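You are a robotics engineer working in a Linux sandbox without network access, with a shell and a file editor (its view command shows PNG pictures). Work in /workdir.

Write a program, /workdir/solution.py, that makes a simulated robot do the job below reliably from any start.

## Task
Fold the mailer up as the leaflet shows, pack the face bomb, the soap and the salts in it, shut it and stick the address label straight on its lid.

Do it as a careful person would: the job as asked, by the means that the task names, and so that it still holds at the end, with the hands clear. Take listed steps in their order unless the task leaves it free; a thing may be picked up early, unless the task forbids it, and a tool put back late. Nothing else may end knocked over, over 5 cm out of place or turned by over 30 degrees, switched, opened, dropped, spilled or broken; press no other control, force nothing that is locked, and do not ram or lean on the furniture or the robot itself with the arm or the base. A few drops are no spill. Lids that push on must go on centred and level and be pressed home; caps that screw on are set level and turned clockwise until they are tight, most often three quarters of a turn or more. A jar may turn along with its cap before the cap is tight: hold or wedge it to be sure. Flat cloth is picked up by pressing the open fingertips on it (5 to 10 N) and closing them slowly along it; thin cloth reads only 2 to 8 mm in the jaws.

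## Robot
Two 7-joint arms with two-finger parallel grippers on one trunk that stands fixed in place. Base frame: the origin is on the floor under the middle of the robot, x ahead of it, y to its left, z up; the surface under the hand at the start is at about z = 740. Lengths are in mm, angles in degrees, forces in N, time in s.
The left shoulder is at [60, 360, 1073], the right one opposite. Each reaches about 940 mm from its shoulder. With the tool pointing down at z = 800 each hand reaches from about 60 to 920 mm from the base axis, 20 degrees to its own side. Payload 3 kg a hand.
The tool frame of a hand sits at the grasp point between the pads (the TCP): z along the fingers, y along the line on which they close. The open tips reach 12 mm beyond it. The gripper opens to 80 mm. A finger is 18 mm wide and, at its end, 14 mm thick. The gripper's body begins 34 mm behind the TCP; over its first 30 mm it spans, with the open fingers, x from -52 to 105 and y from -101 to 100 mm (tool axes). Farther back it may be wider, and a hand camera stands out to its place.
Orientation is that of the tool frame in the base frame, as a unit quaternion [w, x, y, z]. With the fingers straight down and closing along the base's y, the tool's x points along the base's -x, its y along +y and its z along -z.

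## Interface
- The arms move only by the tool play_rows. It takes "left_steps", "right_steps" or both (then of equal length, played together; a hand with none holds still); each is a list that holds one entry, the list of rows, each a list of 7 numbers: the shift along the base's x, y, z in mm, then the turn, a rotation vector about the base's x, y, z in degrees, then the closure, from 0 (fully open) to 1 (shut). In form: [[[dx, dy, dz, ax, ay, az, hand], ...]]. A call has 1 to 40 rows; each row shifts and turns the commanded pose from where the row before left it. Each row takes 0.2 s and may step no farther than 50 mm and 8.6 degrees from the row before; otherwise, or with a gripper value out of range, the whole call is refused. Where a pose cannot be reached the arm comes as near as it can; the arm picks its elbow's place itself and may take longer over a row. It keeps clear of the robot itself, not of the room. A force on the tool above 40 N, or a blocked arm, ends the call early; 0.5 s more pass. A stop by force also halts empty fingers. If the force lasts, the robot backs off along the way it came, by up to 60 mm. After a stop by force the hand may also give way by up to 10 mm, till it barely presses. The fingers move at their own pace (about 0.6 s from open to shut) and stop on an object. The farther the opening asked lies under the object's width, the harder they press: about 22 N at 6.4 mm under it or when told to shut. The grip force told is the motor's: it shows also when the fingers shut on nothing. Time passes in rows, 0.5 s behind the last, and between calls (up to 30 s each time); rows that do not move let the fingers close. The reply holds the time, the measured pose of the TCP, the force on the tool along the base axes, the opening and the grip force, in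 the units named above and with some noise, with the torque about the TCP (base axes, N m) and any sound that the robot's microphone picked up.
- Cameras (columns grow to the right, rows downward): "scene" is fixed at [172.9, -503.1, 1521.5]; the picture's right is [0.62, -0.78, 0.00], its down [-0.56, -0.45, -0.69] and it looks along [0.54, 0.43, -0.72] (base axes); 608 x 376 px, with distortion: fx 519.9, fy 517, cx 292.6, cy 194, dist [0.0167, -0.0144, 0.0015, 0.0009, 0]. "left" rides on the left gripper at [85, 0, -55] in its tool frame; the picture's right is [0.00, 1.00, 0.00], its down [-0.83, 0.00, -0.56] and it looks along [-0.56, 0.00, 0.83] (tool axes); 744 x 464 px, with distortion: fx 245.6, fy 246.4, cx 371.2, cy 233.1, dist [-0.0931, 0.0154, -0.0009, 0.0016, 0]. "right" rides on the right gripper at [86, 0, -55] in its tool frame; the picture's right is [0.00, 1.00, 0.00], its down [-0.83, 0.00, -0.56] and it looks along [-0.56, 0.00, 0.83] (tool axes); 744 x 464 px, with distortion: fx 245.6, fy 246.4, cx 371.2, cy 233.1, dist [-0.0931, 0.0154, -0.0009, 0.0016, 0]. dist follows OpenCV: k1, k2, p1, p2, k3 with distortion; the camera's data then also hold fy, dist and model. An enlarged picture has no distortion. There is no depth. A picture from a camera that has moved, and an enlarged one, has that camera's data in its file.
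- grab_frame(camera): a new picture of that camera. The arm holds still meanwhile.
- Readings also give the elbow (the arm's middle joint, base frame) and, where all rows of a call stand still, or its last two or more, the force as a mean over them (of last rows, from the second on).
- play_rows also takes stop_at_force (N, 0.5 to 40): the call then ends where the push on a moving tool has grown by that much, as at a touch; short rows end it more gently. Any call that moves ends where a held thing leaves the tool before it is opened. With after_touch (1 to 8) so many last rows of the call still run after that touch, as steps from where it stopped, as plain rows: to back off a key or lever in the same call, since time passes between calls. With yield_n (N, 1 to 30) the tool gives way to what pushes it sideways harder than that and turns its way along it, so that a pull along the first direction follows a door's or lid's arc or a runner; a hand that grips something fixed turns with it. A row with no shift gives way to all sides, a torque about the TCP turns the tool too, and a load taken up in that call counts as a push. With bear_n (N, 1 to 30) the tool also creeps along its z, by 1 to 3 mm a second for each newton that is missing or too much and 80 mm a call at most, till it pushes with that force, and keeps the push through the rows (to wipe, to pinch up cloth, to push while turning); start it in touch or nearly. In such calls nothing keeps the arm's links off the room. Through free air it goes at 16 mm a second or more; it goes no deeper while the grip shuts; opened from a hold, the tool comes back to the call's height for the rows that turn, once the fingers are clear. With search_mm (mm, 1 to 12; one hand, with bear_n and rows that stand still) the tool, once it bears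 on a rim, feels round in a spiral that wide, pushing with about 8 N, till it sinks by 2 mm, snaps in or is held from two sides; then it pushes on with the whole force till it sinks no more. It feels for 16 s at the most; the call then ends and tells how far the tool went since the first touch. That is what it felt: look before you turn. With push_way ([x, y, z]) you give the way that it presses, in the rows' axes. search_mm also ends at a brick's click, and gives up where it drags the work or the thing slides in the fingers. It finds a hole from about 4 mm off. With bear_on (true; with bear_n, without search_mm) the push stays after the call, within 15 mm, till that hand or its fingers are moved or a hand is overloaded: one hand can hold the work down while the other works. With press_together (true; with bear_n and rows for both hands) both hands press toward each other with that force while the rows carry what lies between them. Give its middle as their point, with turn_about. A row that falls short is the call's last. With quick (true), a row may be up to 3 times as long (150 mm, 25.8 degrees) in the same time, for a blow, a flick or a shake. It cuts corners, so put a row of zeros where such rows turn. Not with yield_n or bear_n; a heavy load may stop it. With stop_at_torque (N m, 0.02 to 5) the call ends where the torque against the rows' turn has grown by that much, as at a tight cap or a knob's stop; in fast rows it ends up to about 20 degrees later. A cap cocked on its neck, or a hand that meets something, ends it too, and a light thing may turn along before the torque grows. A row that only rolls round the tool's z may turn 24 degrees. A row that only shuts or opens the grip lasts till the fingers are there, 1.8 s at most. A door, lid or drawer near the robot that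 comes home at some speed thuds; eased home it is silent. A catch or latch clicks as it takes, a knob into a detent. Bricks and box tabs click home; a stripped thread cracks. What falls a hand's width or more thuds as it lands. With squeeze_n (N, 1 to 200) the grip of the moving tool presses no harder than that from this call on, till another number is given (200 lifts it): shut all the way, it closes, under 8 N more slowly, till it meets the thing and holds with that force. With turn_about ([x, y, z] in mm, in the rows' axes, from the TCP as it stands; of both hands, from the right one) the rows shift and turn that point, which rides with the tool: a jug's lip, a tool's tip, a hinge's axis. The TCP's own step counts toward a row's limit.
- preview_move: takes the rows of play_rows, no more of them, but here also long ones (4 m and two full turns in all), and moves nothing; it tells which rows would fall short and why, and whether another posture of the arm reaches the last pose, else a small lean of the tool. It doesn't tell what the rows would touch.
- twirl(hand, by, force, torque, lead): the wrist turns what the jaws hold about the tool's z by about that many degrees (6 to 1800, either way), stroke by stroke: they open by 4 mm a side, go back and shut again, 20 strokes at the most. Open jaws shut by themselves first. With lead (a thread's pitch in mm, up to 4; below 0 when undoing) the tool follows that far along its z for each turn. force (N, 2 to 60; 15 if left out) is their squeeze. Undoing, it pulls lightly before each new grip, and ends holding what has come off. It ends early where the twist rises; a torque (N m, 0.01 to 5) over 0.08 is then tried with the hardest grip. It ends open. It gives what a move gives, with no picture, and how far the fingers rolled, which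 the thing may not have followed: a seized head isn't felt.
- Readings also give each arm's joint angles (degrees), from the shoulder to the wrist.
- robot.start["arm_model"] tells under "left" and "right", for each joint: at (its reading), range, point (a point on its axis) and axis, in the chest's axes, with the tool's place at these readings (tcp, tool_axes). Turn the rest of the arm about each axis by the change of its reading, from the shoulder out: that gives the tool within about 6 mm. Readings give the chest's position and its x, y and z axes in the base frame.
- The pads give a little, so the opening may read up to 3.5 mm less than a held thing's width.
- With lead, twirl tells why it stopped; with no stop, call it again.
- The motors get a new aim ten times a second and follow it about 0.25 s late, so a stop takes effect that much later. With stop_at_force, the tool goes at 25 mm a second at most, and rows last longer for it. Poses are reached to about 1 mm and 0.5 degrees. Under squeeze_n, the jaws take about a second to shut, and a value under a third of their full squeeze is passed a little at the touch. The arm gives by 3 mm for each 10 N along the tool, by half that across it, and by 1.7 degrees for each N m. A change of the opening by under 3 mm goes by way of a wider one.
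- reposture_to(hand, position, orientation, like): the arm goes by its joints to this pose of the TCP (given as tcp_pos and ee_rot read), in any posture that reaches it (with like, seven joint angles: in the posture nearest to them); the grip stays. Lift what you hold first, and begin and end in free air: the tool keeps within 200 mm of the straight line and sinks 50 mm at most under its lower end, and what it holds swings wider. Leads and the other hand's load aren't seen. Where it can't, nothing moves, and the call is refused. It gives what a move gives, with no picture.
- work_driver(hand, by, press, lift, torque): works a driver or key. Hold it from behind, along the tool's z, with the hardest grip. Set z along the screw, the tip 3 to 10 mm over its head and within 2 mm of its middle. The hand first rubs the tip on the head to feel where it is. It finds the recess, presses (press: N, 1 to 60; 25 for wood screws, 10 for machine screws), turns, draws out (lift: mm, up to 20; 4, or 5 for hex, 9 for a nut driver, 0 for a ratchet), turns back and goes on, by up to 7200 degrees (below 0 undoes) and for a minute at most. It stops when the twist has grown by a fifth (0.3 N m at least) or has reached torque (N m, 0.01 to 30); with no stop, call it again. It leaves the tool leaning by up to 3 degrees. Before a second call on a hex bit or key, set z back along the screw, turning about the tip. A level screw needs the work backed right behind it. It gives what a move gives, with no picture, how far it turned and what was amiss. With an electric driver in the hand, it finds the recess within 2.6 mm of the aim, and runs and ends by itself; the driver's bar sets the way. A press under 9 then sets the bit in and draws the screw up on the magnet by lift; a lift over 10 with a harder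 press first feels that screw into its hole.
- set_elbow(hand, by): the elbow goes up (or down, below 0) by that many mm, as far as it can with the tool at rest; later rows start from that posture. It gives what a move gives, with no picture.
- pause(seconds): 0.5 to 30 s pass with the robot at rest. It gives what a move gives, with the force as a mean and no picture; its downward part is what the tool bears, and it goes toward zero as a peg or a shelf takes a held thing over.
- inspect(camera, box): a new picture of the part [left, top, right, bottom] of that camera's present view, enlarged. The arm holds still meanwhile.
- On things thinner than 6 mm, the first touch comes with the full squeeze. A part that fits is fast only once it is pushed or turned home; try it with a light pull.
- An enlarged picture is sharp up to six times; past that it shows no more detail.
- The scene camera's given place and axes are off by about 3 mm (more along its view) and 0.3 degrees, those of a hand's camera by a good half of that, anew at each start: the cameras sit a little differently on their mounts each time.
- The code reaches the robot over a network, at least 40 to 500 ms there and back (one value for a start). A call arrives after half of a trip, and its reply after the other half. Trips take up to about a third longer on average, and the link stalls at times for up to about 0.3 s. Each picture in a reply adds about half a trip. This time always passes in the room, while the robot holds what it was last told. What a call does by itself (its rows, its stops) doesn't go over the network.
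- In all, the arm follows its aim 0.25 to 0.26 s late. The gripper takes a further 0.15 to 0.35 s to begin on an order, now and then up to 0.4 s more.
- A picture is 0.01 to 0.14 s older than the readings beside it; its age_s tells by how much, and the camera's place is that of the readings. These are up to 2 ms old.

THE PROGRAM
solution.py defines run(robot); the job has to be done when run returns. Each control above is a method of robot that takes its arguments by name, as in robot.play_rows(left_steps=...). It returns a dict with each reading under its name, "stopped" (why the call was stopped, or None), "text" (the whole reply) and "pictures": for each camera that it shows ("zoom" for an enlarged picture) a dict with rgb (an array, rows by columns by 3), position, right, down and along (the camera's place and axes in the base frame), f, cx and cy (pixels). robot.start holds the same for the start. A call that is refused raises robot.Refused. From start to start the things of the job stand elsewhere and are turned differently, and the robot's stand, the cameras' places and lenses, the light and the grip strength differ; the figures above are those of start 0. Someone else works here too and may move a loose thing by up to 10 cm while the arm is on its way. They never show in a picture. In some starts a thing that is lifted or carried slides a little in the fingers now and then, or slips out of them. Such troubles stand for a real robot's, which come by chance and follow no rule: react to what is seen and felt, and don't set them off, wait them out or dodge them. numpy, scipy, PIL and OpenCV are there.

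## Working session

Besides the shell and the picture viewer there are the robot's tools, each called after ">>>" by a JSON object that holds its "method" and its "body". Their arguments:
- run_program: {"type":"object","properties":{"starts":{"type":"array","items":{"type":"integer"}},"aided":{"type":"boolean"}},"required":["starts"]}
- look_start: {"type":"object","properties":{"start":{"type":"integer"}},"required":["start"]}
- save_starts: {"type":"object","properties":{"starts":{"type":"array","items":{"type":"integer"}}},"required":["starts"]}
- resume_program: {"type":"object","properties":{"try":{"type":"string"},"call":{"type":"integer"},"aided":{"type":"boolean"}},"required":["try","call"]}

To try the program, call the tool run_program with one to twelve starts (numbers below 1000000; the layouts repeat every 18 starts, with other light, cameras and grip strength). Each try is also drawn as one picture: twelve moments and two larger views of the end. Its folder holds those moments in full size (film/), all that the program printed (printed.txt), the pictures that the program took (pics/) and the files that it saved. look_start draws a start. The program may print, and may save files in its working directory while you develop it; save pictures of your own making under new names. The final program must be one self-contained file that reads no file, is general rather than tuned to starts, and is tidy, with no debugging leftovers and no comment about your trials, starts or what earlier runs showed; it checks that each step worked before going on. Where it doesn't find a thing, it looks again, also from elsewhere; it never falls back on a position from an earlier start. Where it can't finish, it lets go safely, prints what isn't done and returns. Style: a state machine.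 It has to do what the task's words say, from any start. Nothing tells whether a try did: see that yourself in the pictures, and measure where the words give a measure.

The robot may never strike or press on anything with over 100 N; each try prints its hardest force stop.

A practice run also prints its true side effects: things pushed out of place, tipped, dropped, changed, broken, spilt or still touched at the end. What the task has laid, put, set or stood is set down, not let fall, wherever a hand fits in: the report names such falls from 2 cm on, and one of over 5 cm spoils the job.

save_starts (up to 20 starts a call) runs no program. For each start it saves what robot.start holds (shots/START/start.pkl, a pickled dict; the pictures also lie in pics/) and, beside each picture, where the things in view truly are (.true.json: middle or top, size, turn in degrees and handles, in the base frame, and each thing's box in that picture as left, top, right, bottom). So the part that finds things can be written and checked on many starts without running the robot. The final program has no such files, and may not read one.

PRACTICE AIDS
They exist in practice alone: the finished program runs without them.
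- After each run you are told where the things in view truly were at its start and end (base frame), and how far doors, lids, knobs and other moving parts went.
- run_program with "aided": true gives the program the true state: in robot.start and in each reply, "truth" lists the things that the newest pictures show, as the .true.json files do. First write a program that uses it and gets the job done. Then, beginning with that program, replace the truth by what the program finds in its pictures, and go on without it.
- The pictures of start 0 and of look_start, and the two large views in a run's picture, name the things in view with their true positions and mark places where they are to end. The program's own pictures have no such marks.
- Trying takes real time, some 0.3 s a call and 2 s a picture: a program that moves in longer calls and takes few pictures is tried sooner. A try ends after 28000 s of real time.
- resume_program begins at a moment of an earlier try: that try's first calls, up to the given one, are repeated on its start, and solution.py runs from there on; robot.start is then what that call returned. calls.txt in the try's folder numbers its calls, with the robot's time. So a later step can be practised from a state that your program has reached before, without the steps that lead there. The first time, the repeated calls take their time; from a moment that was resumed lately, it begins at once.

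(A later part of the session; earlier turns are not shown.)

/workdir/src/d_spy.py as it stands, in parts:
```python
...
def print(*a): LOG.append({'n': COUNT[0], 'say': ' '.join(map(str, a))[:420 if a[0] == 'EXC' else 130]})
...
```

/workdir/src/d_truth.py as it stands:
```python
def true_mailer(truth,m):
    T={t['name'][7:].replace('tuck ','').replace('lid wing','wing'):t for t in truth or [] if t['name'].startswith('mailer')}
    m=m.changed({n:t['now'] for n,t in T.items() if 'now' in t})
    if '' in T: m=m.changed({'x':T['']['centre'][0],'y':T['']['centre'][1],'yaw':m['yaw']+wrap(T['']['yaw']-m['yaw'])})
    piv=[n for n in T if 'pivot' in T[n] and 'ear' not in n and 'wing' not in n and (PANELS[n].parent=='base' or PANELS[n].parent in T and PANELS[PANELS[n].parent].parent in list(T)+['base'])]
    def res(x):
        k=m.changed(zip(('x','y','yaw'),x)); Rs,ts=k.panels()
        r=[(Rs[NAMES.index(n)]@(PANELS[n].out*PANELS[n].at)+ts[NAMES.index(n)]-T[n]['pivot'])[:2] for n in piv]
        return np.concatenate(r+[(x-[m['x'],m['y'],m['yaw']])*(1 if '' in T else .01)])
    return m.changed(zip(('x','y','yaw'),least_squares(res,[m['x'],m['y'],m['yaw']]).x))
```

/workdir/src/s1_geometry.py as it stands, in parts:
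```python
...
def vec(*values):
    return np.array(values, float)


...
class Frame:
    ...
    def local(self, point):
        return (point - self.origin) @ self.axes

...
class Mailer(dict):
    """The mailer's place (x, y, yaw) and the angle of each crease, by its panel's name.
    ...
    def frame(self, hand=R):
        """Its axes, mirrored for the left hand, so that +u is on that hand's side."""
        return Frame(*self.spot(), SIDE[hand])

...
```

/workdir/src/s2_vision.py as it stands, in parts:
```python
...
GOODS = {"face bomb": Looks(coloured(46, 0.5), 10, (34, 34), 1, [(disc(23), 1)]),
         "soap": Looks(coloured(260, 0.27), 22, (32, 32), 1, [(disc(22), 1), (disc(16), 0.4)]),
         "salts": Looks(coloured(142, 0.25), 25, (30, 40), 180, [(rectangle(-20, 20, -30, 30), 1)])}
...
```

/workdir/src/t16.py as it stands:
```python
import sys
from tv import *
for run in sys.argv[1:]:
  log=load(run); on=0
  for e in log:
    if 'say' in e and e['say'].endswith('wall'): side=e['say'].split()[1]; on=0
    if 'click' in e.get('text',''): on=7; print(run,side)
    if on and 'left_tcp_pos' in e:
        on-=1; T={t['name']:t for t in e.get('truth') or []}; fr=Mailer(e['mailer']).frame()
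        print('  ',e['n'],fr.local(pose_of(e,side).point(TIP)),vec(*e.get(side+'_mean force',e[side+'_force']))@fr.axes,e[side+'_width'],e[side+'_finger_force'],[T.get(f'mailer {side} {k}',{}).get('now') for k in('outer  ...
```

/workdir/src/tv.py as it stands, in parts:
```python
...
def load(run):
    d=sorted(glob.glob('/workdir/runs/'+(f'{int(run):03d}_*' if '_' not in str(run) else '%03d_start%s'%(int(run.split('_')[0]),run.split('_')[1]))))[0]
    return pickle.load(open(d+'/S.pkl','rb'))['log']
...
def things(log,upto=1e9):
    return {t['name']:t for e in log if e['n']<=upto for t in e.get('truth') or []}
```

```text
truly, parts that move: mailer right outer wall turns from 90 (shut) to 0 (open) degrees: -0 at the start, -0 to 90.5 on the way, 89.5 at the end; mailer right wall top turns from 90 (shut) to 0 (open) degrees: 0 at the start, 0 to 96.5 on the way, 86 at the end; mailer right front ear turns from 90 (shut) to 0 (open) degrees: -0 at the start, -27.9 to 155.6 on the way, 89.4 at the end; mailer right inner wall turns from 90 (shut) to 0 (open) degrees: 0 at the start, 0 to 110.8 on the way, 93.3 at the end; mailer right back ear turns from 90 (shut) to 0 (open) degrees: 0 at the start, -11 to 145.6 on the way, 89.5 at the end; mailer left inner wall turns from 90 (shut) to 0 (open) degrees: 0 at the start, 0 to 110.2 on the way, 93.2 at the end; mailer left wall top turns from 90 (shut) to 0 (open) degrees: 0 at the start, -0.9 to 94.5 on the way, 86.1 at the end; mailer front wall turns from 90 (shut) to 0 (open) degrees: 0 at the start, 0 to 146.8 on the way, 85.4 at the end

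start 131: the program ran to its end; ended at 940 s after 372 calls; force stops 0; side effects: none; picture: runs/080_start131/film.png
truly, at the start (base frame, mm): mailer middle [599.0, -133.0, 741.0], turned -102.0 degrees; face bomb middle [751.0, 243.0, 756.0], turned 43.0 degrees; mailer inside top [603.0, -134.0, 743.0], turned -102.0 degrees; soap middle [667.0, 227.0, 754.0], turned 101.0 degrees; salts middle [584.0, 211.0, 755.0], turned 101.0 degrees; address label middle [693.0, -411.0, 815.0], turned -75.0 degrees; mailer right front ear middle [494.0, -231.0, 741.0], turned to -0.0 degrees (shut 90.0, open 0.0); mailer right wall top middle [565.0, -289.0, 741.0], turned to 0.0 degrees (shut 90.0, open 0.0); mailer right outer wall middle [571.0, -257.0, 741.0], turned to -0.0 degrees (shut 90.0, open 0.0); mailer right inner wall middle [558.0, -320.0, 741.0], turned to 0.0 degrees (shut 90.0, open 0.0); mailer right back ear middle [653.0, -266.0, 741.0], turned to 0.0 degrees (shut 90.0, open 0.0); mailer front wall middle [518.0, -115.0, 741.0], turned to 0.0 degrees (shut 90.0, open 0.0); mailer back wall middle [680.0, -151.0, 741.0], turned to -0.0 degrees (shut 90.0, open 0.0); mailer right lid wing middle [737.0, -274.0, 741.0], turned to 0.0 degrees (shut 90.0, open 0.0); label feeder middle [734.0, -400.0, 777.0], turned -75.0 degrees; mailer lid middle [759.0, -168.0, 741.0], turned to -0.0 degrees (shut 90.0, open 0.0)
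truly, at the end (base frame, mm): address label middle [542.0, -93.0, 799.0], turned -99.0 degrees; mailer right wall top middle [527.0, -187.0, 800.0], turned to 87.1 degrees (shut 90.0, open 0.0); mailer left wall top middle [556.0, 1.0, 800.0], turned to 86.3 degrees (shut 90.0, open 0.0); mailer left front ear middle [524.0, 6.0, 771.0], turned to 89.4 degrees (shut 90.0, open 0.0); mailer right front ear middle [495.0, -182.0, 771.0], turned to 89.4 degrees (shut 90.0, open 0.0); mailer left lid wing middle [555.0, -8.0, 776.0], turned to 91.6 degrees (shut 90.0, open 0.0); mailer right lid wing middle [529.0, -178.0, 776.0], turned to 93.0 degrees (shut 90.0, open 0.0); mailer left outer wall middle [556.0, 4.0, 771.0], turned to 89.5 degrees (shut 90.0, open 0.0); mailer right outer wall middle [526.0, -191.0, 771.0], turned to 89.5 degrees (shut 90.0, open 0.0); mailer left inner wall middle [555.0, -3.0, 771.0], turned to 93.0 degrees (shut 90.0, open 0.0); mailer right inner wall middle [528.0, -184.0, 771.0], turned to 92.2 degrees (shut 90.0, open 0.0); mailer lid middle [542.0, -93.0, 797.0], turned to 91.2 degrees (shut 90.0, open 0.0); mailer front wall middle [486.0, -85.0, 770.0], turned to 85.6 degrees (shut 90.0, open 0.0); mailer tuck flap middle [490.0, -86.0, 769.0], turned to 88.2 degrees (shut 90.0, open 0.0); mailer back wall middle [594.0, -101.0, 771.0], turned to 91.3 degrees (shut 90.0, open 0.0); order pan middle [667.0, 227.0, 745.0], turned 101.0 degrees
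truly, parts that move: mailer right front ear turns from 90 (shut) to 0 (open) degrees: -0 at the start, -27.9 to 154.1 on the way, 89.4 at the end; mailer right wall top turns from 90 (shut) to 0 (open) degrees: 0 at the start, 0 to 97.2 on the way, 87.1 at the end; mailer right outer wall turns from 90 (shut) to 0 (open) degrees: -0 at the start, -0 to 90.5 on the way, 89.5 at the end; mailer right inner wall turns from 90 (shut) to 0 (open) degrees: 0 at the start, 0 to 109.7 on the way, 92.2 at the end; mailer right back ear turns from 90 (shut) to 0 (open) degrees: 0 at the start, -12.5 to 146.1 on the way, 89.5 at the end; mailer front wall turns from 90 (shut) to 0 (open) degrees: 0 at the start, 0 to 146.9 on the way, 85.6 at the end; mailer back wall turns from 90 (shut) to 0 (open) degrees: -0 at the start, -0 to 147.3 on the way, 91.3 at the end; mailer right lid wing turns from 90 (shut) to 0 (open) degrees: 0 at the start, 0 to 160.4 on the way, 93 at the end

start 132: the program ran to its end; ended at 935 s after 393 calls; force stops 0; side effects: none; picture: runs/080_start132/film.png
truly, at the start (base frame, mm): mailer middle [495.0, -125.0, 741.0], turned -81.0 degrees; face bomb middle [431.0, 201.0, 756.0], turned -147.0 degrees; mailer inside top [499.0, -125.0, 743.0], turned -81.0 degrees; soap middle [516.0, 202.0, 754.0], turned -90.0 degrees; salts middle [601.0, 203.0, 755.0], turned -89.0 degrees; address label middle [633.0, -490.0, 815.0], turned -119.0 degrees; mailer right outer wall middle [514.0, -251.0, 741.0], turned to -0.0 degrees (shut 90.0, open 0.0); mailer right front ear middle [432.0, -255.0, 741.0], turned to -0.0 degrees (shut 90.0, open 0.0); mailer right wall top middle [519.0, -283.0, 741.0], turned to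 0.0 degrees (shut 90.0, open 0.0); mailer right inner wall middle [524.0, -315.0, 741.0], turned to 0.0 degrees (shut 90.0, open 0.0); order pan middle [516.0, 202.0, 745.0], turned -89.0 degrees; mailer right back ear middle [593.0, -230.0, 741.0], turned to 0.0 degrees (shut 90.0, open 0.0); mailer front wall middle [413.0, -138.0, 741.0], turned to 0.0 degrees (shut 90.0, open 0.0); red hose plug middle [822.0, 310.0, 785.0], turned -90.0 degrees; mailer left lid wing middle [642.0, 7.0, 741.0], turned to 0.0 degrees (shut 90.0, open 0.0); mailer back wall middle [577.0, -113.0, 741.0], turned to -0.0 degrees (shut 90.0, open 0.0)
truly, at the end (base frame, mm): address label middle [541.0, -82.0, 799.0], turned -98.0 degrees; mailer left wall top middle [554.0, 15.0, 800.0], turned to 85.4 degrees (shut 90.0, open 0.0); mailer right wall top middle [528.0, -174.0, 800.0], turned to 86.3 degrees (shut 90.0, open 0.0); mailer left front ear middle [521.0, 19.0, 771.0], turned to 89.4 degrees (shut 90.0, open 0.0); mailer right front ear middle [496.0, -170.0, 771.0], turned to 89.4 degrees (shut 90.0, open 0.0); mailer left lid wing middle [553.0, 6.0, 776.0], turned to 90.5 degrees (shut 90.0, open 0.0); mailer right lid wing middle [530.0, -165.0, 776.0], turned to 92.0 degrees (shut 90.0, open 0.0); mailer right outer wall middle [527.0, -177.0, 771.0], turned to 89.5 degrees (shut 90.0, open 0.0); mailer left outer wall middle [554.0, 18.0, 771.0], turned to 89.5 degrees (shut 90.0, open 0.0); mailer left inner wall middle [553.0, 11.0, 772.0], turned to 93.8 degrees (shut 90.0, open 0.0); mailer right inner wall middle [528.0, -170.0, 771.0], turned to 93.0 degrees (shut 90.0, open 0.0); mailer lid middle [541.0, -80.0, 797.0], turned to 91.3 degrees (shut 90.0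, open 0.0); mailer front wall middle [485.0, -72.0, 770.0], turned to 85.5 degrees (shut 90.0, open 0.0); mailer tuck flap middle [490.0, -73.0, 769.0], turned to 88.1 degrees (shut 90.0, open 0.0); order pan middle [517.0, 205.0, 745.0], turned -91.0 degrees; mailer back wall middle [594.0, -87.0, 771.0], turned to 91.2 degrees (shut 90.0, open 0.0)
truly, parts that move: mailer right outer wall turns from 90 (shut) to 0 (open) degrees: -0 at the start, -0 to 90.4 on the way, 89.5 at the end; mailer right front ear turns from 90 (shut) to 0 (open) degrees: -0 at the start, -27.9 to 151.9 on the way, 89.4 at the end; mailer right wall top turns from 90 (shut) to 0 (open) degrees: 0 at the start, 0 to 92.3 on the way, 86.3 at the end; mailer right inner wall turns from 90 (shut) to 0 (open) degrees: 0 at the start, 0 to 105.4 on the way, 93 at the end; mailer right back ear turns from 90 (shut) to 0 (open) degrees: 0 at the start, -10 to 146.7 on the way, 89.5 at the end; mailer front wall turns from 90 (shut) to 0 (open) degrees: 0 at the start, 0 to 146.9 on the way, 85.5 at the end; mailer left lid wing turns from 90 (shut) to 0 (open) degrees: 0 at the start, 0 to 155.3 on the way, 90.5 at the end; mailer back wall turns from 90 (shut) to 0 (open) degrees: -0 at the start, -0 to 146.1 on the way, 91.2 at the end

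start 133: the program ran to its end; ended at 1025 s after 385 calls; force stops 1, the hardest at 40 N; side effects: none; picture: runs/080_start133/film.png
truly, at the start (base frame, mm): mailer middle [611.0, -170.0, 741.0], turned -7.0 degrees; face bomb middle [647.0, 222.0, 756.0], turned 21.0 degrees; mailer inside top [612.0, -166.0, 743.0], turned -7.0 degrees; soap middle [564.0, 238.0, 754.0], turned 79.0 degrees; salts middle [480.0, 255.0, 755.0], turned 79.0 degrees; address label middle [518.0, -414.0, 815.0], turned -62.0 degrees; order pan middle [564.0, 238.0, 745.0], turned 79.0 degrees; mailer left front ear middle [483.0, -236.0, 741.0], turned to -0.0 degrees (shut 90.0, open 0.0); mailer left outer wall middle [485.0, -154.0, 741.0], turned to -0.0 degrees (shut 90.0, open 0.0); mailer left wall top middle [453.0, -150.0, 741.0], turned to 0.0 degrees (shut 90.0, open 0.0); mailer left inner wall middle [421.0, -146.0, 741.0], turned to 0.0 degrees (shut 90.0, open 0.0); label feeder middle [556.0, -395.0, 777.0], turned -62.0 degrees; mailer front wall middle [601.0, -252.0, 741.0], turned to 0.0 degrees (shut 90.0, open 0.0); mailer left back ear middle [504.0, -74.0, 741.0], turned to 0.0 degrees (shut 90.0, open 0.0); mailer tuck flap middle [642.0, 70.0, 741.0], turned to -0.0 degrees (shut 90.0, open 0.0); mailer back wall middle [622.0, -87.0, 741.0], turned to -0.0 degrees (shut 90.0, open 0.0)
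truly, at the end (base frame, mm): address label middle [536.0, -45.0, 799.0], turned -98.0 degrees; mailer left wall top middle [546.0, 53.0, 800.0], turned to 86.6 degrees (shut 90.0, open 0.0); mailer right wall top middle [521.0, -136.0, 800.0], turned to 88.1 degrees (shut 90.0, open 0.0); mailer left front ear middle [513.0, 57.0, 771.0], turned to 89.4 degrees (shut 90.0, open 0.0); mailer right front ear middle [489.0, -132.0, 771.0], turned to 89.4 degrees (shut 90.0, open 0.0); mailer left lid wing middle [546.0, 43.0, 776.0], turned to 93.0 degrees (shut 90.0, open 0.0); mailer left outer wall middle [546.0, 56.0, 771.0], turned to 89.5 degrees (shut 90.0, open 0.0); mailer left inner wall middle [545.0, 49.0, 771.0], turned to 92.6 degrees (shut 90.0, open 0.0); mailer right lid wing middle [524.0, -127.0, 776.0], turned to 92.8 degrees (shut 90.0, open 0.0); mailer right outer wall middle [520.0, -139.0, 771.0], turned to 89.5 degrees (shut 90.0, open 0.0); mailer right inner wall middle [521.0, -132.0, 771.0], turned to 91.2 degrees (shut 90.0, open 0.0); mailer lid middle [535.0, -42.0, 797.0], turned to 92.4 degrees (shut 90.0, open 0.0); mailer front wall middle [477.0, -34.0, 770.0], turned to 85.5 degrees (shut 90.0, open 0.0); mailer tuck flap middle [483.0, -35.0, 769.0], turned to 86.9 degrees (shut 90.0, open 0.0); order pan middle [564.0, 238.0, 745.0], turned 79.0 degrees; mailer back wall middle [587.0, -49.0, 771.0], turned to 90.1 degrees (shut 90.0, open 0.0)
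truly, parts that move: mailer left front ear turns from 90 (shut) to 0 (open) degrees: -0 at the start, -21.6 to 149.3 on the way, 89.4 at the end; mailer left outer wall turns from 90 (shut) to 0 (open) degrees: -0 at the start, -0.1 to 90.4 on the way, 89.5 at the end; mailer left wall top turns from 90 (shut) to 0 (open) degrees: 0 at the start, -0.8 to 90.8 on the way, 86.6 at the end; mailer left inner wall turns from 90 (shut) to 0 (open) degrees: 0 at the start, 0 to 109.9 on the way, 92.6 at the end; mailer front wall turns from 90 (shut) to 0 (open) degrees: 0 at the start, 0 to 144.1 on the way, 85.5 at the end; mailer left back ear turns from 90 (shut) to 0 (open) degrees: 0 at the start, -27.2 to 150.5 on the way, 89.5 at the end; mailer tuck flap turns from 90 (shut) to 0 (open) degrees: -0 at the start, -0 to 108.9 on the way, 86.9 at the end; mailer back wall turns from 90 (shut) to 0 (open) degrees: -0 at the start, -0.1 to 147.4 on the way, 90.1 at the end

start 134: the program ran to its end; ended at 904 s after 381 calls; force stops 0; side effects: none; picture: runs/080_start134/film.png
truly, at the start (base frame, mm): mailer middle [567.0, 38.0, 741.0], turned -93.0 degrees; face bomb middle [444.0, 461.0, 756.0], turned 155.0 degrees; mailer inside top [571.0, 37.0, 743.0], turned -93.0 degrees; soap middle [490.0, 389.0, 754.0], turned -147.0 degrees; salts middle [536.0, 318.0, 755.0], turned -147.0 degrees; address label middle [574.0, -268.0, 815.0], turned -117.0 degrees; order pan middle [490.0, 389.0, 745.0], turned -147.0 degrees; mailer left inner wall middle [577.0, 229.0, 741.0], turned to 0.0 degrees (shut 90.0, open 0.0); mailer right front ear middle [479.0, -76.0, 741.0], turned to -0.0 degrees (shut 90.0, open 0.0); mailer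 left wall top middle [576.0, 197.0, 741.0], turned to 0.0 degrees (shut 90.0, open 0.0); mailer right outer wall middle [560.0, -90.0, 741.0], turned to -0.0 degrees (shut 90.0, open 0.0); mailer right wall top middle [558.0, -122.0, 741.0], turned to 0.0 degrees (shut 90.0, open 0.0); mailer right inner wall middle [556.0, -154.0, 741.0], turned to 0.0 degrees (shut 90.0, open 0.0); mailer front wall middle [484.0, 42.0, 741.0], turned to 0.0 degrees (shut 90.0, open 0.0); mailer left outer wall middle [574.0, 165.0, 741.0], turned to -0.0 degrees (shut 90.0, open 0.0); mailer left front ear middle [492.0, 161.0, 741.0], turned to -0.0 degrees (shut 90.0, open 0.0)
truly, at the end (base frame, mm): address label middle [532.0, 2.0, 799.0], turned -95.0 degrees; mailer left wall top middle [541.0, 96.0, 800.0], turned to 85.6 degrees (shut 90.0, open 0.0); mailer right wall top middle [524.0, -93.0, 800.0], turned to 85.1 degrees (shut 90.0, open 0.0); mailer left front ear middle [508.0, 99.0, 771.0], turned to 89.4 degrees (shut 90.0, open 0.0); mailer right front ear middle [492.0, -90.0, 771.0], turned to 89.4 degrees (shut 90.0, open 0.0); mailer left lid wing middle [541.0, 87.0, 776.0], turned to 93.8 degrees (shut 90.0, open 0.0); mailer left outer wall middle [541.0, 100.0, 771.0], turned to 89.5 degrees (shut 90.0, open 0.0); mailer right lid wing middle [527.0, -85.0, 776.0], turned to 91.7 degrees (shut 90.0, open 0.0); mailer left inner wall middle [540.0, 93.0, 772.0], turned to 93.7 degrees (shut 90.0, open 0.0); mailer right outer wall middle [524.0, -97.0, 771.0], turned to 89.5 degrees (shut 90.0, open 0.0); mailer right inner wall middle [525.0, -90.0, 772.0], turned to 94.2 degrees (shut 90.0, open 0.0); mailer lid middle [534.0, 1.0, 797.0], turned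 to 92.2 degrees (shut 90.0, open 0.0); mailer front wall middle [476.0, 6.0, 770.0], turned to 85.4 degrees (shut 90.0, open 0.0); mailer tuck flap middle [482.0, 6.0, 769.0], turned to 87.2 degrees (shut 90.0, open 0.0); mailer back wall middle [586.0, -3.0, 771.0], turned to 90.4 degrees (shut 90.0, open 0.0); label feeder middle [612.0, -287.0, 777.0], turned -117.0 degrees
truly, parts that move: mailer left inner wall turns from 90 (shut) to 0 (open) degrees: 0 at the start, 0 to 110.7 on the way, 93.7 at the end; mailer right front ear turns from 90 (shut) to 0 (open) degrees: -0 at the start, -27.8 to 152.9 on the way, 89.4 at the end; mailer left wall top turns from 90 (shut) to 0 (open) degrees: 0 at the start, -0.8 to 91.9 on the way, 85.6 at the end; mailer right outer wall turns from 90 (shut) to 0 (open) degrees: -0 at the start, -0 to 90.4 on the way, 89.5 at the end; mailer right wall top turns from 90 (shut) to 0 (open) degrees: 0 at the start, 0 to 92 on the way, 85.1 at the end; mailer right inner wall turns from 90 (shut) to 0 (open) degrees: 0 at the start, 0 to 111.3 on the way, 94.2 at the end; mailer front wall turns from 90 (shut) to 0 (open) degrees: 0 at the start, 0 to 146.3 on the way, 85.4 at the end; mailer left outer wall turns from 90 (shut) to 0 (open) degrees: -0 at the start, -0.1 to 90.4 on the way, 89.5 at the end

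start 135: the program ran to its end; ended at 867 s after 378 calls; force stops 2, the hardest at 40 N; side effects: none; picture: runs/080_start135/film.png
truly, at the start (base frame, mm): mailer middle [499.0, 41.0, 741.0], turned -56.0 degrees; face bomb middle [522.0, 294.0, 756.0], turned -40.0 degrees; mailer inside top [503.0, 43.0, 743.0], turned -56.0 degrees; soap middle [496.0, 374.0, 754.0], turned 18.0 degrees; salts middle [470.0, 455.0, 755.0], turned 18.0 degrees; address label middle [594.0, -341.0, 815.0], turned -125.0 degrees; mailer front wall middle [431.0, -6.0, 741.0], turned to 0.0 degrees (shut 90.0, open 0.0); order pan middle [496.0, 374.0, 745.0], turned 18.0 degrees; mailer right front ear middle [499.0, -103.0, 741.0], turned to -0.0 degrees (shut 90.0, open 0.0); mailer left front ear middle [365.0, 93.0, 741.0], turned to -0.0 degrees (shut 90.0, open 0.0); mailer right outer wall middle [571.0, -64.0, 741.0], turned to -0.0 degrees (shut 90.0, open 0.0); mailer right wall top middle [590.0, -91.0, 741.0], turned to 0.0 degrees (shut 90.0, open 0.0); red air hose middle [691.0, 500.0, 751.0]; mailer left outer wall middle [427.0, 146.0, 741.0], turned to -0.0 degrees (shut 90.0, open 0.0); mailer right inner wall middle [608.0, -117.0, 741.0], turned to 0.0 degrees (shut 90.0, open 0.0); mailer back wall middle [568.0, 88.0, 741.0], turned to -0.0 degrees (shut 90.0, open 0.0)
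truly, at the end (base frame, mm): address label middle [539.0, -17.0, 799.0], turned -96.0 degrees; mailer left wall top middle [547.0, 79.0, 800.0], turned to 86.5 degrees (shut 90.0, open 0.0); mailer right wall top middle [530.0, -111.0, 800.0], turned to 87.5 degrees (shut 90.0, open 0.0); mailer left front ear middle [515.0, 81.0, 771.0], turned to 89.4 degrees (shut 90.0, open 0.0); mailer right front ear middle [497.0, -108.0, 771.0], turned to 89.4 degrees (shut 90.0, open 0.0); mailer left lid wing middle [547.0, 70.0, 776.0], turned to 91.9 degrees (shut 90.0, open 0.0); mailer right lid wing middle [531.0, -102.0, 776.0], turned to 92.8 degrees (shut 90.0, open 0.0); mailer left outer wall middle [548.0, 82.0, 771.0], turned to 89.5 degrees (shut 90.0, open 0.0); mailer right outer wall middle [530.0, -114.0, 771.0], turned to 89.5 degrees (shut 90.0, open 0.0); mailer left inner wall middle [547.0, 75.0, 771.0], turned to 92.8 degrees (shut 90.0, open 0.0); mailer right inner wall middle [530.0, -107.0, 771.0], turned to 91.8 degrees (shut 90.0, open 0.0); mailer lid middle [539.0, -16.0, 797.0], turned to 91.3 degrees (shut 90.0, open 0.0); mailer front wall middle [483.0, -11.0, 770.0], turned to 85.5 degrees (shut 90.0, open 0.0); mailer tuck flap middle [487.0, -12.0, 769.0], turned to 88.2 degrees (shut 90.0, open 0.0); mailer back wall middle [592.0, -21.0, 771.0], turned to 91.2 degrees (shut 90.0, open 0.0); order pan middle [496.0, 374.0, 745.0], turned 18.0 degrees
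truly, parts that move: mailer front wall turns from 90 (shut) to 0 (open) degrees: 0 at the start, 0 to 146.8 on the way, 85.5 at the end; mailer right front ear turns from 90 (shut) to 0 (open) degrees: -0 at the start, -27.9 to 154.9 on the way, 89.4 at the end; mailer left front ear turns from 90 (shut) to 0 (open) degrees: -0 at the start, -27.9 to 157.2 on the way, 89.4 at the end; mailer right outer wall turns from 90 (shut) to 0 (open) degrees: -0 at the start, -0 to 90.5 on the way, 89.5 at the end; mailer right wall top turns from 90 (shut) to 0 (open) degrees: 0 at the start, 0 to 92.9 on the way, 87.5 at the end; mailer left outer wall turns from 90 (shut) to 0 (open) degrees: -0 at the start, -0.1 to 90.4 on the way, 89.5 at the end; mailer right inner wall turns from 90 (shut) to 0 (open) degrees: 0 at the start, 0 to 102.8 on the way, 91.8 at the end; mailer back wall turns from 90 (shut) to 0 (open) degrees: -0 at the start, -0 to 145.8 on the way, 91.2 at the end

start 136: the program ran to its end; ended at 933 s after 368 calls; force stops 0; side effects: none; picture: runs/080_start136/film.png
truly, at the start (base frame, mm): mailer middle [537.0, -73.0, 741.0], turned -106.0 degrees; face bomb middle [715.0, 306.0, 756.0], turned 40.0 degrees; mailer inside top [541.0, -74.0, 743.0], turned -106.0 degrees; soap middle [631.0, 293.0, 754.0], turned 98.0 degrees; salts middle [547.0, 281.0, 755.0], turned 98.0 degrees; address label middle [576.0, -341.0, 815.0], turned -57.0 degrees; label feeder middle [612.0, -317.0, 777.0], turned -57.0 degrees; mailer right back ear middle [583.0, -209.0, 741.0], turned to 0.0 degrees (shut 90.0, open 0.0); mailer right wall top middle [493.0, -227.0, 741.0], turned to 0.0 degrees (shut 90.0, open 0.0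); mailer right outer wall middle [502.0, -195.0, 741.0], turned to -0.0 degrees (shut 90.0, open 0.0); mailer right inner wall middle [485.0, -257.0, 741.0], turned to 0.0 degrees (shut 90.0, open 0.0); order pan middle [631.0, 293.0, 745.0], turned 98.0 degrees; mailer right lid wing middle [666.0, -222.0, 741.0], turned to 0.0 degrees (shut 90.0, open 0.0); mailer right front ear middle [426.0, -164.0, 741.0], turned to -0.0 degrees (shut 90.0, open 0.0); mailer left inner wall middle [590.0, 112.0, 741.0], turned to 0.0 degrees (shut 90.0, open 0.0); mailer back wall middle [617.0, -96.0, 741.0], turned to -0.0 degrees (shut 90.0, open 0.0)
truly, at the end (base frame, mm): address label middle [539.0, -11.0, 799.0], turned -95.0 degrees; mailer left wall top middle [545.0, 84.0, 800.0], turned to 85.8 degrees (shut 90.0, open 0.0); mailer right wall top middle [530.0, -106.0, 800.0], turned to 86.1 degrees (shut 90.0, open 0.0); mailer left front ear middle [512.0, 87.0, 771.0], turned to 89.4 degrees (shut 90.0, open 0.0); mailer right front ear middle [498.0, -103.0, 771.0], turned to 89.4 degrees (shut 90.0, open 0.0); mailer left lid wing middle [545.0, 74.0, 776.0], turned to 94.3 degrees (shut 90.0, open 0.0); mailer right lid wing middle [532.0, -96.0, 776.0], turned to 92.9 degrees (shut 90.0, open 0.0); mailer left outer wall middle [545.0, 88.0, 771.0], turned to 89.5 degrees (shut 90.0, open 0.0); mailer right outer wall middle [530.0, -109.0, 771.0], turned to 89.5 degrees (shut 90.0, open 0.0); mailer left inner wall middle [545.0, 80.0, 772.0], turned to 93.4 degrees (shut 90.0, open 0.0); mailer right inner wall middle [531.0, -102.0, 771.0], turned to 93.2 degrees (shut 90.0, open 0.0); mailer lid middle [538.0, -11.0, 797.0], turned to 91.5 degrees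 (shut 90.0, open 0.0); mailer front wall middle [481.0, -6.0, 770.0], turned to 85.3 degrees (shut 90.0, open 0.0); mailer tuck flap middle [486.0, -7.0, 769.0], turned to 88.0 degrees (shut 90.0, open 0.0); mailer back wall middle [591.0, -15.0, 771.0], turned to 91.1 degrees (shut 90.0, open 0.0); label feeder middle [612.0, -317.0, 777.0], turned -57.0 degrees
truly, parts that move: mailer right back ear turns from 90 (shut) to 0 (open) degrees: 0 at the start, -11.7 to 146.1 on the way, 89.5 at the end; mailer right wall top turns from 90 (shut) to 0 (open) degrees: 0 at the start, 0 to 94.2 on the way, 86.1 at the end; mailer right outer wall turns from 90 (shut) to 0 (open) degrees: -0 at the start, -0 to 90.5 on the way, 89.5 at the end; mailer right inner wall turns from 90 (shut) to 0 (open) degrees: 0 at the start, 0 to 110.6 on the way, 93.2 at the end; mailer right lid wing turns from 90 (shut) to 0 (open) degrees: 0 at the start, 0 to 158.9 on the way, 92.9 at the end; mailer right front ear turns from 90 (shut) to 0 (open) degrees: -0 at the start, -21.9 to 151.9 on the way, 89.4 at the end; mailer left inner wall turns from 90 (shut) to 0 (open) degrees: 0 at the start, 0 to 110.3 on the way, 93.4 at the end; mailer back wall turns from 90 (shut) to 0 (open) degrees: -0 at the start, -0 to 146.9 on the way, 91.1 at the end

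start 137: the program ran to its end; ended at 974 s after 420 calls; force stops 2, the hardest at 40 N; side effects: none; picture: runs/080_start137/film.png
truly, at the start (base frame, mm): mailer middle [700.0, 147.0, 741.0], turned 109.0 degrees; face bomb middle [480.0, 522.0, 756.0], turned 134.0 degrees; mailer inside top [697.0, 145.0, 743.0], turned 109.0 degrees; soap middle [498.0, 439.0, 754.0], turned -168.0 degrees; salts middle [515.0, 356.0, 755.0], turned -168.0 degrees; address label middle [626.0, -299.0, 815.0], turned -86.0 degrees; order pan middle [498.0, 439.0, 745.0], turned -168.0 degrees; mailer left lid wing middle [578.0, -8.0, 741.0], turned to 0.0 degrees (shut 90.0, open 0.0); mailer left back ear middle [661.0, 8.0, 741.0], turned to 0.0 degrees (shut 90.0, open 0.0); label feeder middle [669.0, -296.0, 777.0], turned -86.0 degrees; mailer left inner wall middle [761.0, -35.0, 741.0], turned to 0.0 degrees (shut 90.0, open 0.0); mailer left wall top middle [751.0, -5.0, 741.0], turned to 0.0 degrees (shut 90.0, open 0.0); mailer left outer wall middle [741.0, 26.0, 741.0], turned to -0.0 degrees (shut 90.0, open 0.0); mailer lid middle [544.0, 94.0, 741.0], turned to -0.0 degrees (shut 90.0, open 0.0); mailer back wall middle [622.0, 120.0, 741.0], turned to -0.0 degrees (shut 90.0, open 0.0); mailer right inner wall middle [639.0, 328.0, 741.0], turned to 0.0 degrees (shut 90.0, open 0.0)
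truly, at the end (base frame, mm): address label middle [538.0, -15.0, 799.0], turned -94.0 degrees; mailer right wall top middle [529.0, -110.0, 800.0], turned to 86.9 degrees (shut 90.0, open 0.0); mailer left wall top middle [544.0, 80.0, 800.0], turned to 85.1 degrees (shut 90.0, open 0.0); mailer right front ear middle [497.0, -107.0, 771.0], turned to 89.4 degrees (shut 90.0, open 0.0); mailer left front ear middle [511.0, 83.0, 771.0], turned to 89.4 degrees (shut 90.0, open 0.0); mailer right lid wing middle [530.0, -101.0, 776.0], turned to 91.2 degrees (shut 90.0, open 0.0); mailer left lid wing middle [544.0, 72.0, 776.0], turned to 90.8 degrees (shut 90.0, open 0.0); mailer right outer wall middle [529.0, -113.0, 771.0], turned to 89.5 degrees (shut 90.0, open 0.0); mailer left outer wall middle [544.0, 84.0, 771.0], turned to 89.5 degrees (shut 90.0, open 0.0); mailer right inner wall middle [529.0, -106.0, 771.0], turned to 92.4 degrees (shut 90.0, open 0.0); mailer left inner wall middle [543.0, 77.0, 772.0], turned to 94.1 degrees (shut 90.0, open 0.0); mailer lid middle [537.0, -15.0, 797.0], turned to 91.2 degrees (shut 90.0, open 0.0); mailer front wall middle [480.0, -10.0, 770.0], turned to 85.8 degrees (shut 90.0, open 0.0); mailer tuck flap middle [485.0, -11.0, 769.0], turned to 88.2 degrees (shut 90.0, open 0.0); mailer back wall middle [590.0, -19.0, 771.0], turned to 91.3 degrees (shut 90.0, open 0.0); label feeder middle [669.0, -296.0, 777.0], turned -86.0 degrees
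truly, parts that move: mailer left lid wing turns from 90 (shut) to 0 (open) degrees: 0 at the start, 0 to 156.9 on the way, 90.8 at the end; mailer left back ear turns from 90 (shut) to 0 (open) degrees: 0 at the start, -23.3 to 151.7 on the way, 89.5 at the end; mailer left inner wall turns from 90 (shut) to 0 (open) degrees: 0 at the start, 0 to 110.3 on the way, 94.1 at the end; mailer left wall top turns from 90 (shut) to 0 (open) degrees: 0 at the start, -0.8 to 92.5 on the way, 85.1 at the end; mailer left outer wall turns from 90 (shut) to 0 (open) degrees: -0 at the start, -0.1 to 90.4 on the way, 89.5 at the end; mailer lid turns from 90 (shut) to 0 (open) degrees: -0 at the start, -32.5 to 91.3 on the way, 91.2 at the end; mailer back wall turns from 90 (shut) to 0 (open) degrees: -0 at the start, -0.1 to 146 on the way, 91.3 at the end; mailer right inner wall turns from 90 (shut) to 0 (open) degrees: 0 at the start, 0 to 110.1 on the way, 92.4 at the end
```

```bash
cd /workdir; cat > inc <<'E'
#!/bin/bash
# incidents of a run
/workdir/log $1 s | grep -o -e '>> [0-9a-z_]*' -e '![0-9]* [^;|!]*' -e '\[[0-9]* [Jsrl][^]]*\]' | sed -E 's/^![0-9]+ DEV //; s/ +$//; s/ +/ /g' | tr '\n' ' ' | sed 's/>> /\n/g'; echo
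E
chmod +x inc; ./inc 80; cat > src/t17.py <<'E'
"""where the goods end in the mailer"""
import sys
from tv import *
for d in sorted(glob.glob('/workdir/runs/%03d_*/S.pkl'%int(sys.argv[1]))):
    log=pickle.load(open(d,'rb'))['log']; n=[e['n'] for e in log if e.get('say')=='== left wing'][0]
    fr=Mailer([e for e in log if e['n']<=n and e.get('mailer')][-1]['mailer']).frame(); T=things(log,n)
    print(d.split('/')[-2],*[(fr.local(vec(*T[g]['centre'])).round().tolist(),T[g].get('tilt')) for g in GOODS])
E
cd src; python3 t17.py 80; python3 t16.py 80_128 | head -18
```

```text
080_start128 down 0.88 [57 JOLT l r2] !64 front wall: the fingers do not meet the blank's edge head -135 seen 0.45 [-2. -1.] share 0.58 head 135 seen 0.02 [ 1. -2.] share 0.69 head 89 seen 0.83 [1. 2.] share 0.67 slip [-0.6 3.6] 0.0 
080_start129 down 0.8 down 0.78 head -150 seen 0.46 [-1. 0.] share 0.82 head -165 seen 0.18 [4. 1.] share 0.85 head -114 seen 0.83 [ 1. -2.] share 0.84 slip [-1.2 1.2] 0.5 
080_start130 down 0.91 head 180 seen 0.47 [-1. -1.] share 0.66 head 180 seen 0.21 [2. 0.] share 0.84 head -178 seen 0.83 [0. 0.] share 0.81 slip [1.2 3. ] -0.5 
080_start131 down 0.79 head 180 seen 0.45 [-3. 0.] share 0.43 head 180 seen 0.19 [4. 0.] share 0.75 head -169 seen 0.82 [-1. -1.] share 0.85 slip [ 1.2 -1.8] 0.0 
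080_start132 down 0.94 head 180 seen 0.6 [ 22. -10.] !226 face bomb: the face bomb has been moved head 180 seen 0.55 [-4. 0.] share 0.72 head 180 seen 0.2 [3. 0.] share 0.69 head 179 seen 0.84 [0. 0.] share 0.67 slip [0.6 2.4] -0.5 
080_start133 down 0.8 down 0.73 down 0.73 [83 JOLT l r2] head 180 seen 0.49 [-3. 0.] (2,-0,-0) share 0.82 head 180 seen 0.19 [4. 0.] (2,-1,-0) share 0.82 head 168 seen 0.82 [ 0. -2.] (2,-1,-0) share 0.83 slip [0.6 1.2] -0.5 
080_start134 down 0.91 head 150 seen 0.71 [-1. 0.] share 0.69 head 180 seen 0.24 [2. 0.] share 0.75 head 123 seen 0.83 [0. 0.] share 0.83 slip [1.2 5.4] -0.5 
080_start135 down 0.87 [23 JOLT l r5] [25 JOLT l r4] down 0.91 head 150 seen 0.64 [-4. 1.] share 0.56 head 150 seen 0.13 [ 2. -2.] share 0.85 head 108 seen 0.84 [0. 0.] share 0.79 slip [0.6 3. ] 0.5 
080_start136 down 0.8 head 180 seen 0.47 [-4. 0.] share 0.83 head 180 seen 0.21 [2. 0.] share 0.83 head -172 seen 0.83 [ 0. -1.] share 0.82 slip [0.6 2.4] -0.5 
080_start137 down 0.9 down 0.93 [44 JOLT l r4] down 0.88 [58 JOLT r r2] down 0.82 head 135 seen 0.72 [ 0. -1.] share 0.54 head 150 seen 0.09 [ 3. -3.] share 0.73 head 102 seen 0.83 [-2. -1.] share 0.73 slip [0. 3.] 0.0 
080_start128 ([-53.0, 12.0, 15.0], 0) ([44.0, 17.0, 13.0], 0) ([-2.0, -3.0, 14.0], 0)
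080_start129 ([-56.0, 11.0, 15.0], 0) ([44.0, 16.0, 13.0], 0) ([-2.0, -6.0, 14.0], 0)
080_start130 ([-50.0, 15.0, 15.0], 0) ([44.0, 19.0, 13.0], 0) ([-2.0, -4.0, 14.0], 0)
080_start131 ([-53.0, 14.0, 15.0], 0) ([46.0, 18.0, 13.0], 0) ([-2.0, -5.0, 14.0], 0)
080_start132 ([-51.0, 15.0, 15.0], 0) ([45.0, 19.0, 13.0], 0) ([-2.0, -4.0, 14.0], 0)
080_start133 ([-59.0, 11.0, 15.0], 0) ([45.0, 17.0, 13.0], 0) ([-0.0, -6.0, 14.0], 0)
080_start134 ([-50.0, 14.0, 15.0], 0) ([44.0, 19.0, 13.0], 0) ([-2.0, -4.0, 14.0], 0)
080_start135 ([-51.0, 15.0, 15.0], 0) ([44.0, 18.0, 13.0], 0) ([-2.0, -4.0, 14.0], 0)
080_start136 ([-51.0, 11.0, 15.0], 0) ([44.0, 18.0, 13.0], 0) ([-1.0, -6.0, 14.0], 0)
080_start137 ([-50.0, 16.0, 15.0], 0) ([45.0, 19.0, 13.0], 0) ([-0.0, -2.0, 14.0], 0)
80_128 left
   193 [-95.2   6.   20.9] [-6.  -3.5 17.8] 9.6 15.8 [90.4, 80.2, 100.2]
   194 [-95.3   6.3  19.8] [-5.1 -2.1 18.8] 9.6 15.6 [90.3, 80.2, 100.1]
   195 [-95.3   6.2  17.4] [-6.5 -1.7 21.3] 9.6 15.9 [90.4, 80.6, 99.7]
   196 [-94.3   3.4  23.6] [-0.1  0.2  0. ] 30.3 0.1 [89.5, 81.1, 98.1]
   197 [-93.1   4.5  16.2] [-0.7 -3.6 17.9] 30.3 0.0 [90.4, 88.4, 92.1]
   198 [-94.    3.7  23.8] [-0.1  0.6  0.1] 30.3 0.1 [89.5, 87.1, 92.2]
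   199 [-168.   -42.9  141.2] [0.3 0.6 0. ] 0.0 29.3 [None, 87.1, None]
80_128 right
   224 [94.   4.3 23.6] [0.2 0.5 0.6] 30.3 0.0 [89.5, 85.4, 93.9]
   225 [93.3  4.2 16.1] [ 0.8 -2.3 19.3] 30.3 0.0 [90.4, 88.6, 91.8]
   226 [94.2  4.2 24.6] [-0.9  0.6 -0.8] 30.3 0.1 [89.5, 87.4, 91.8]
   227 [170.  -39.6 140.5] [-0.4 -0.8  0. ] 0.0 30.8 [None, 87.4, None]
   228 [149.2 -70.3 229.2] [ 0.7 -0.5  0.3] 79.8 0.0 [None, None, None]
   229 [150.3 -70.8 230.1] [-0.1  0.7 -0.2] 79.8 0.0 [None, None, None]
   232 [ 71.  124.5 139.3] [-0.  -2.2  0.2] 0.1 33.6 [None, None, None]
```

```bash
cd /workdir; ./lg 80_128 46 108; ./lg 79_121 70 101
```

```text
46 ease L(-103,1,182)w70 M(1,2,0)
49 sure M(1,2,0)
50 sure M(1,2,0)
   seen (557,-114,264) (0.3,0.5,-0.1) F=8
!50 == front wall
51 wall L(-9,19,16)w70 R(120,-140,160)
52 ress L(-9,18,7)(-2,-2,9)w70
53 ress L(-8,18,7)(-1,-3,21)w70
54 ress L(-8,18,6)(3,2,20)w70
55 ress L(-8,18,6)(-2,-2,24)w70
56 ress L(-8,18,6)(1,5,22)w70
57 edge L(-10,21,7)(-4,3,1)w70 R(111,-137,154)(-3,1,0) M(-1,4,0)  JOLT l r2
58 edge L(-8,18,6)(-1,8,25)w70 R(114,-139,155) M(-2,4,-0)
59 edge R(93,-137,124) M(-2,4,-0)
60 edge R(34,-129,3.2) M(-2,4,-0)
61 edge R(34,-124,-0.5) M(-2,4,0)
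62 edge R(36,-121,-0.9) M(-2,3,-0)
63 edge M(-2,3,-0)
64 edge R(35,-117,0.6)(-0,-4,-1) M(-2,3,-0)
!64 front wall: the fingers do not meet the blank's edge
!64 == recover
65 back_off:666 L(-8,27,34)w70 R(36,-116,0.4) M(-2,6,0)
66 back_off:668 L(-79,21,218)w70 M(-2,6,0)
67 back_off:666 R(35,-116,44) M(-2,6,0)
68 back_off:668 R(105,-108,227) M(-2,6,0)
71 sure M(-2,6,0)
72 sure M(-2,6,0)
   seen (563,-112,264) (0.1,0.4,-0.1) F=9
!72 == front wall
73 wall L(-11,17,14)w70 R(119,-140,158)
74 ress L(-9,18,7)(-2,-2,9)w70
75 ress L(-9,18,7)(-0,-2,18)w70
76 ress L(-9,18,7)(-1,-1,23)w70
77 ress L(-9,18,6)(-0,3,22)w70
79 edge L(-9,18,6)(2,5,21)w70 R(30,-127,0.4)
80 edge R(30,-121,-0.2)
81 edge R(30,-120,0.0)(0,-5,-0)
84 edge R(30,-112,20)(0,-5,-2) F=31
85 push R(30,-109,23)(-1,-5,-2) F=35
86 push R(30,-105,25)(0,-5,-2) F=39
87 push R(30,-102,27)(-2,-4,-1) F=43
88 push R(30,-96,31)(-0,-3,-3) F=48
89 wall L(-10,18,6)(1,2,22)w70 R(32,-92,32)(2,-3,-2)
90 push L(-10,18,6)(0,4,20)w70 R(32,-24,25)(7,-15,21) F=146 feL=-23 feR=-23
91 wall R(32,-22,23)(6,-11,13) F=151 feL=-46 feR=-46
92 wall R(140,-131,169) F=90 feL=-24 feR=-24
93 ease L(-9,19,11)w70
94 ease L(-101,1,181)w70
   seen (565,-112,264) (0.5,0.3,-0.1) F=89 feL=-22 feR=-23
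!99 == back crease
100 hold L(-61,-53,36)(1,0,4)w3 R(150,-73,230)w80 M(-0,3,-0) F=86
101 arry L(-54,-70,36)(-0,-0,3)w3 M(9,-17,-3)
103 sure M(-1,2,-0)
104 sure M(-1,2,-0)
   seen (547,-121,261) (0.2,-0.8,-0.0)
105 wall R(54,72,15)w40
106 ress R(54,72,6)(2,-6,13)w40
107 ress R(54,71,6)(3,-2,19)w40
108 ress L(-61,-57,36)(1,1,4)w3 R(54,71,6)(-1,1,20)w40
70 sure M(-0,2,0)
   seen (546,-127,261) (-0.7,0.5,0.2) F=8
!70 == front wall
71 wall L(-6,16,17)w70 R(120,-140,159)
72 ress L(-9,19,7)(-1,-2,9)w70
73 ress L(-9,19,7)(-2,-6,21)w70
74 ress L(-10,19,7)(5,5,19)w70
75 ress L(-10,19,7)(-4,-3,26)w70
76 ress L(-10,19,6)(3,7,20)w70
77 edge L(-11,21,7)(-4,4,0)w70 R(113,-136,156)(-3,2,-1) M(-1,3,-0)  JOLT l r2
78 edge L(-10,18,6)(-2,7,23)w70 R(117,-138,157) M(-2,3,-0)
79 edge R(95,-138,123) M(-2,3,-0)
80 edge L(-10,18,6)(-4,3,25)w70 R(35,-130,1.1) M(-2,2,-0)
81 edge R(35,-124,1.6) M(-2,2,-0)
82 edge M(-2,2,-0)
83 edge R(35,-120,1.3) M(-2,2,-0)
84 edge R(35,-119,1.5)(2,-5,1) M(-2,2,-0)
85 edge M(-2,2,-0)
86 edge L(-9,18,6)(-1,3,24)w70 R(35,-112,20)(1,-6,-2) M(-1,3,0) F=28
87 push R(35,-109,23)(1,-6,-2) M(-1,3,0) F=32
88 push R(35,-106,26)(1,-5,-1) M(-1,3,0) F=36
89 push L(-9,18,6)(-0,6,24)w70 R(35,-102,28)(1,-5,-1) M(-1,3,0) F=41
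90 push R(34,-96,33)(-0,-3,-3) M(-1,3,0) F=47
91 wall M(-2,3,-0)
92 push R(36,-24,27)(3,-8,15) M(-2,2,-0) F=141 feL=-13 feR=-13
93 wall M(-2,2,-0) feL=-18 feR=-18
94 wall R(147,-131,168) M(-2,2,-0) F=85 feL=-7 feR=-7
95 ease L(-8,15,9)w70
96 ease L(-100,-2,179)w70
   seen (547,-127,261) (-0.9,-0.1,0.3) F=85 feL=-6 feR=-7
!101 == back crease
```

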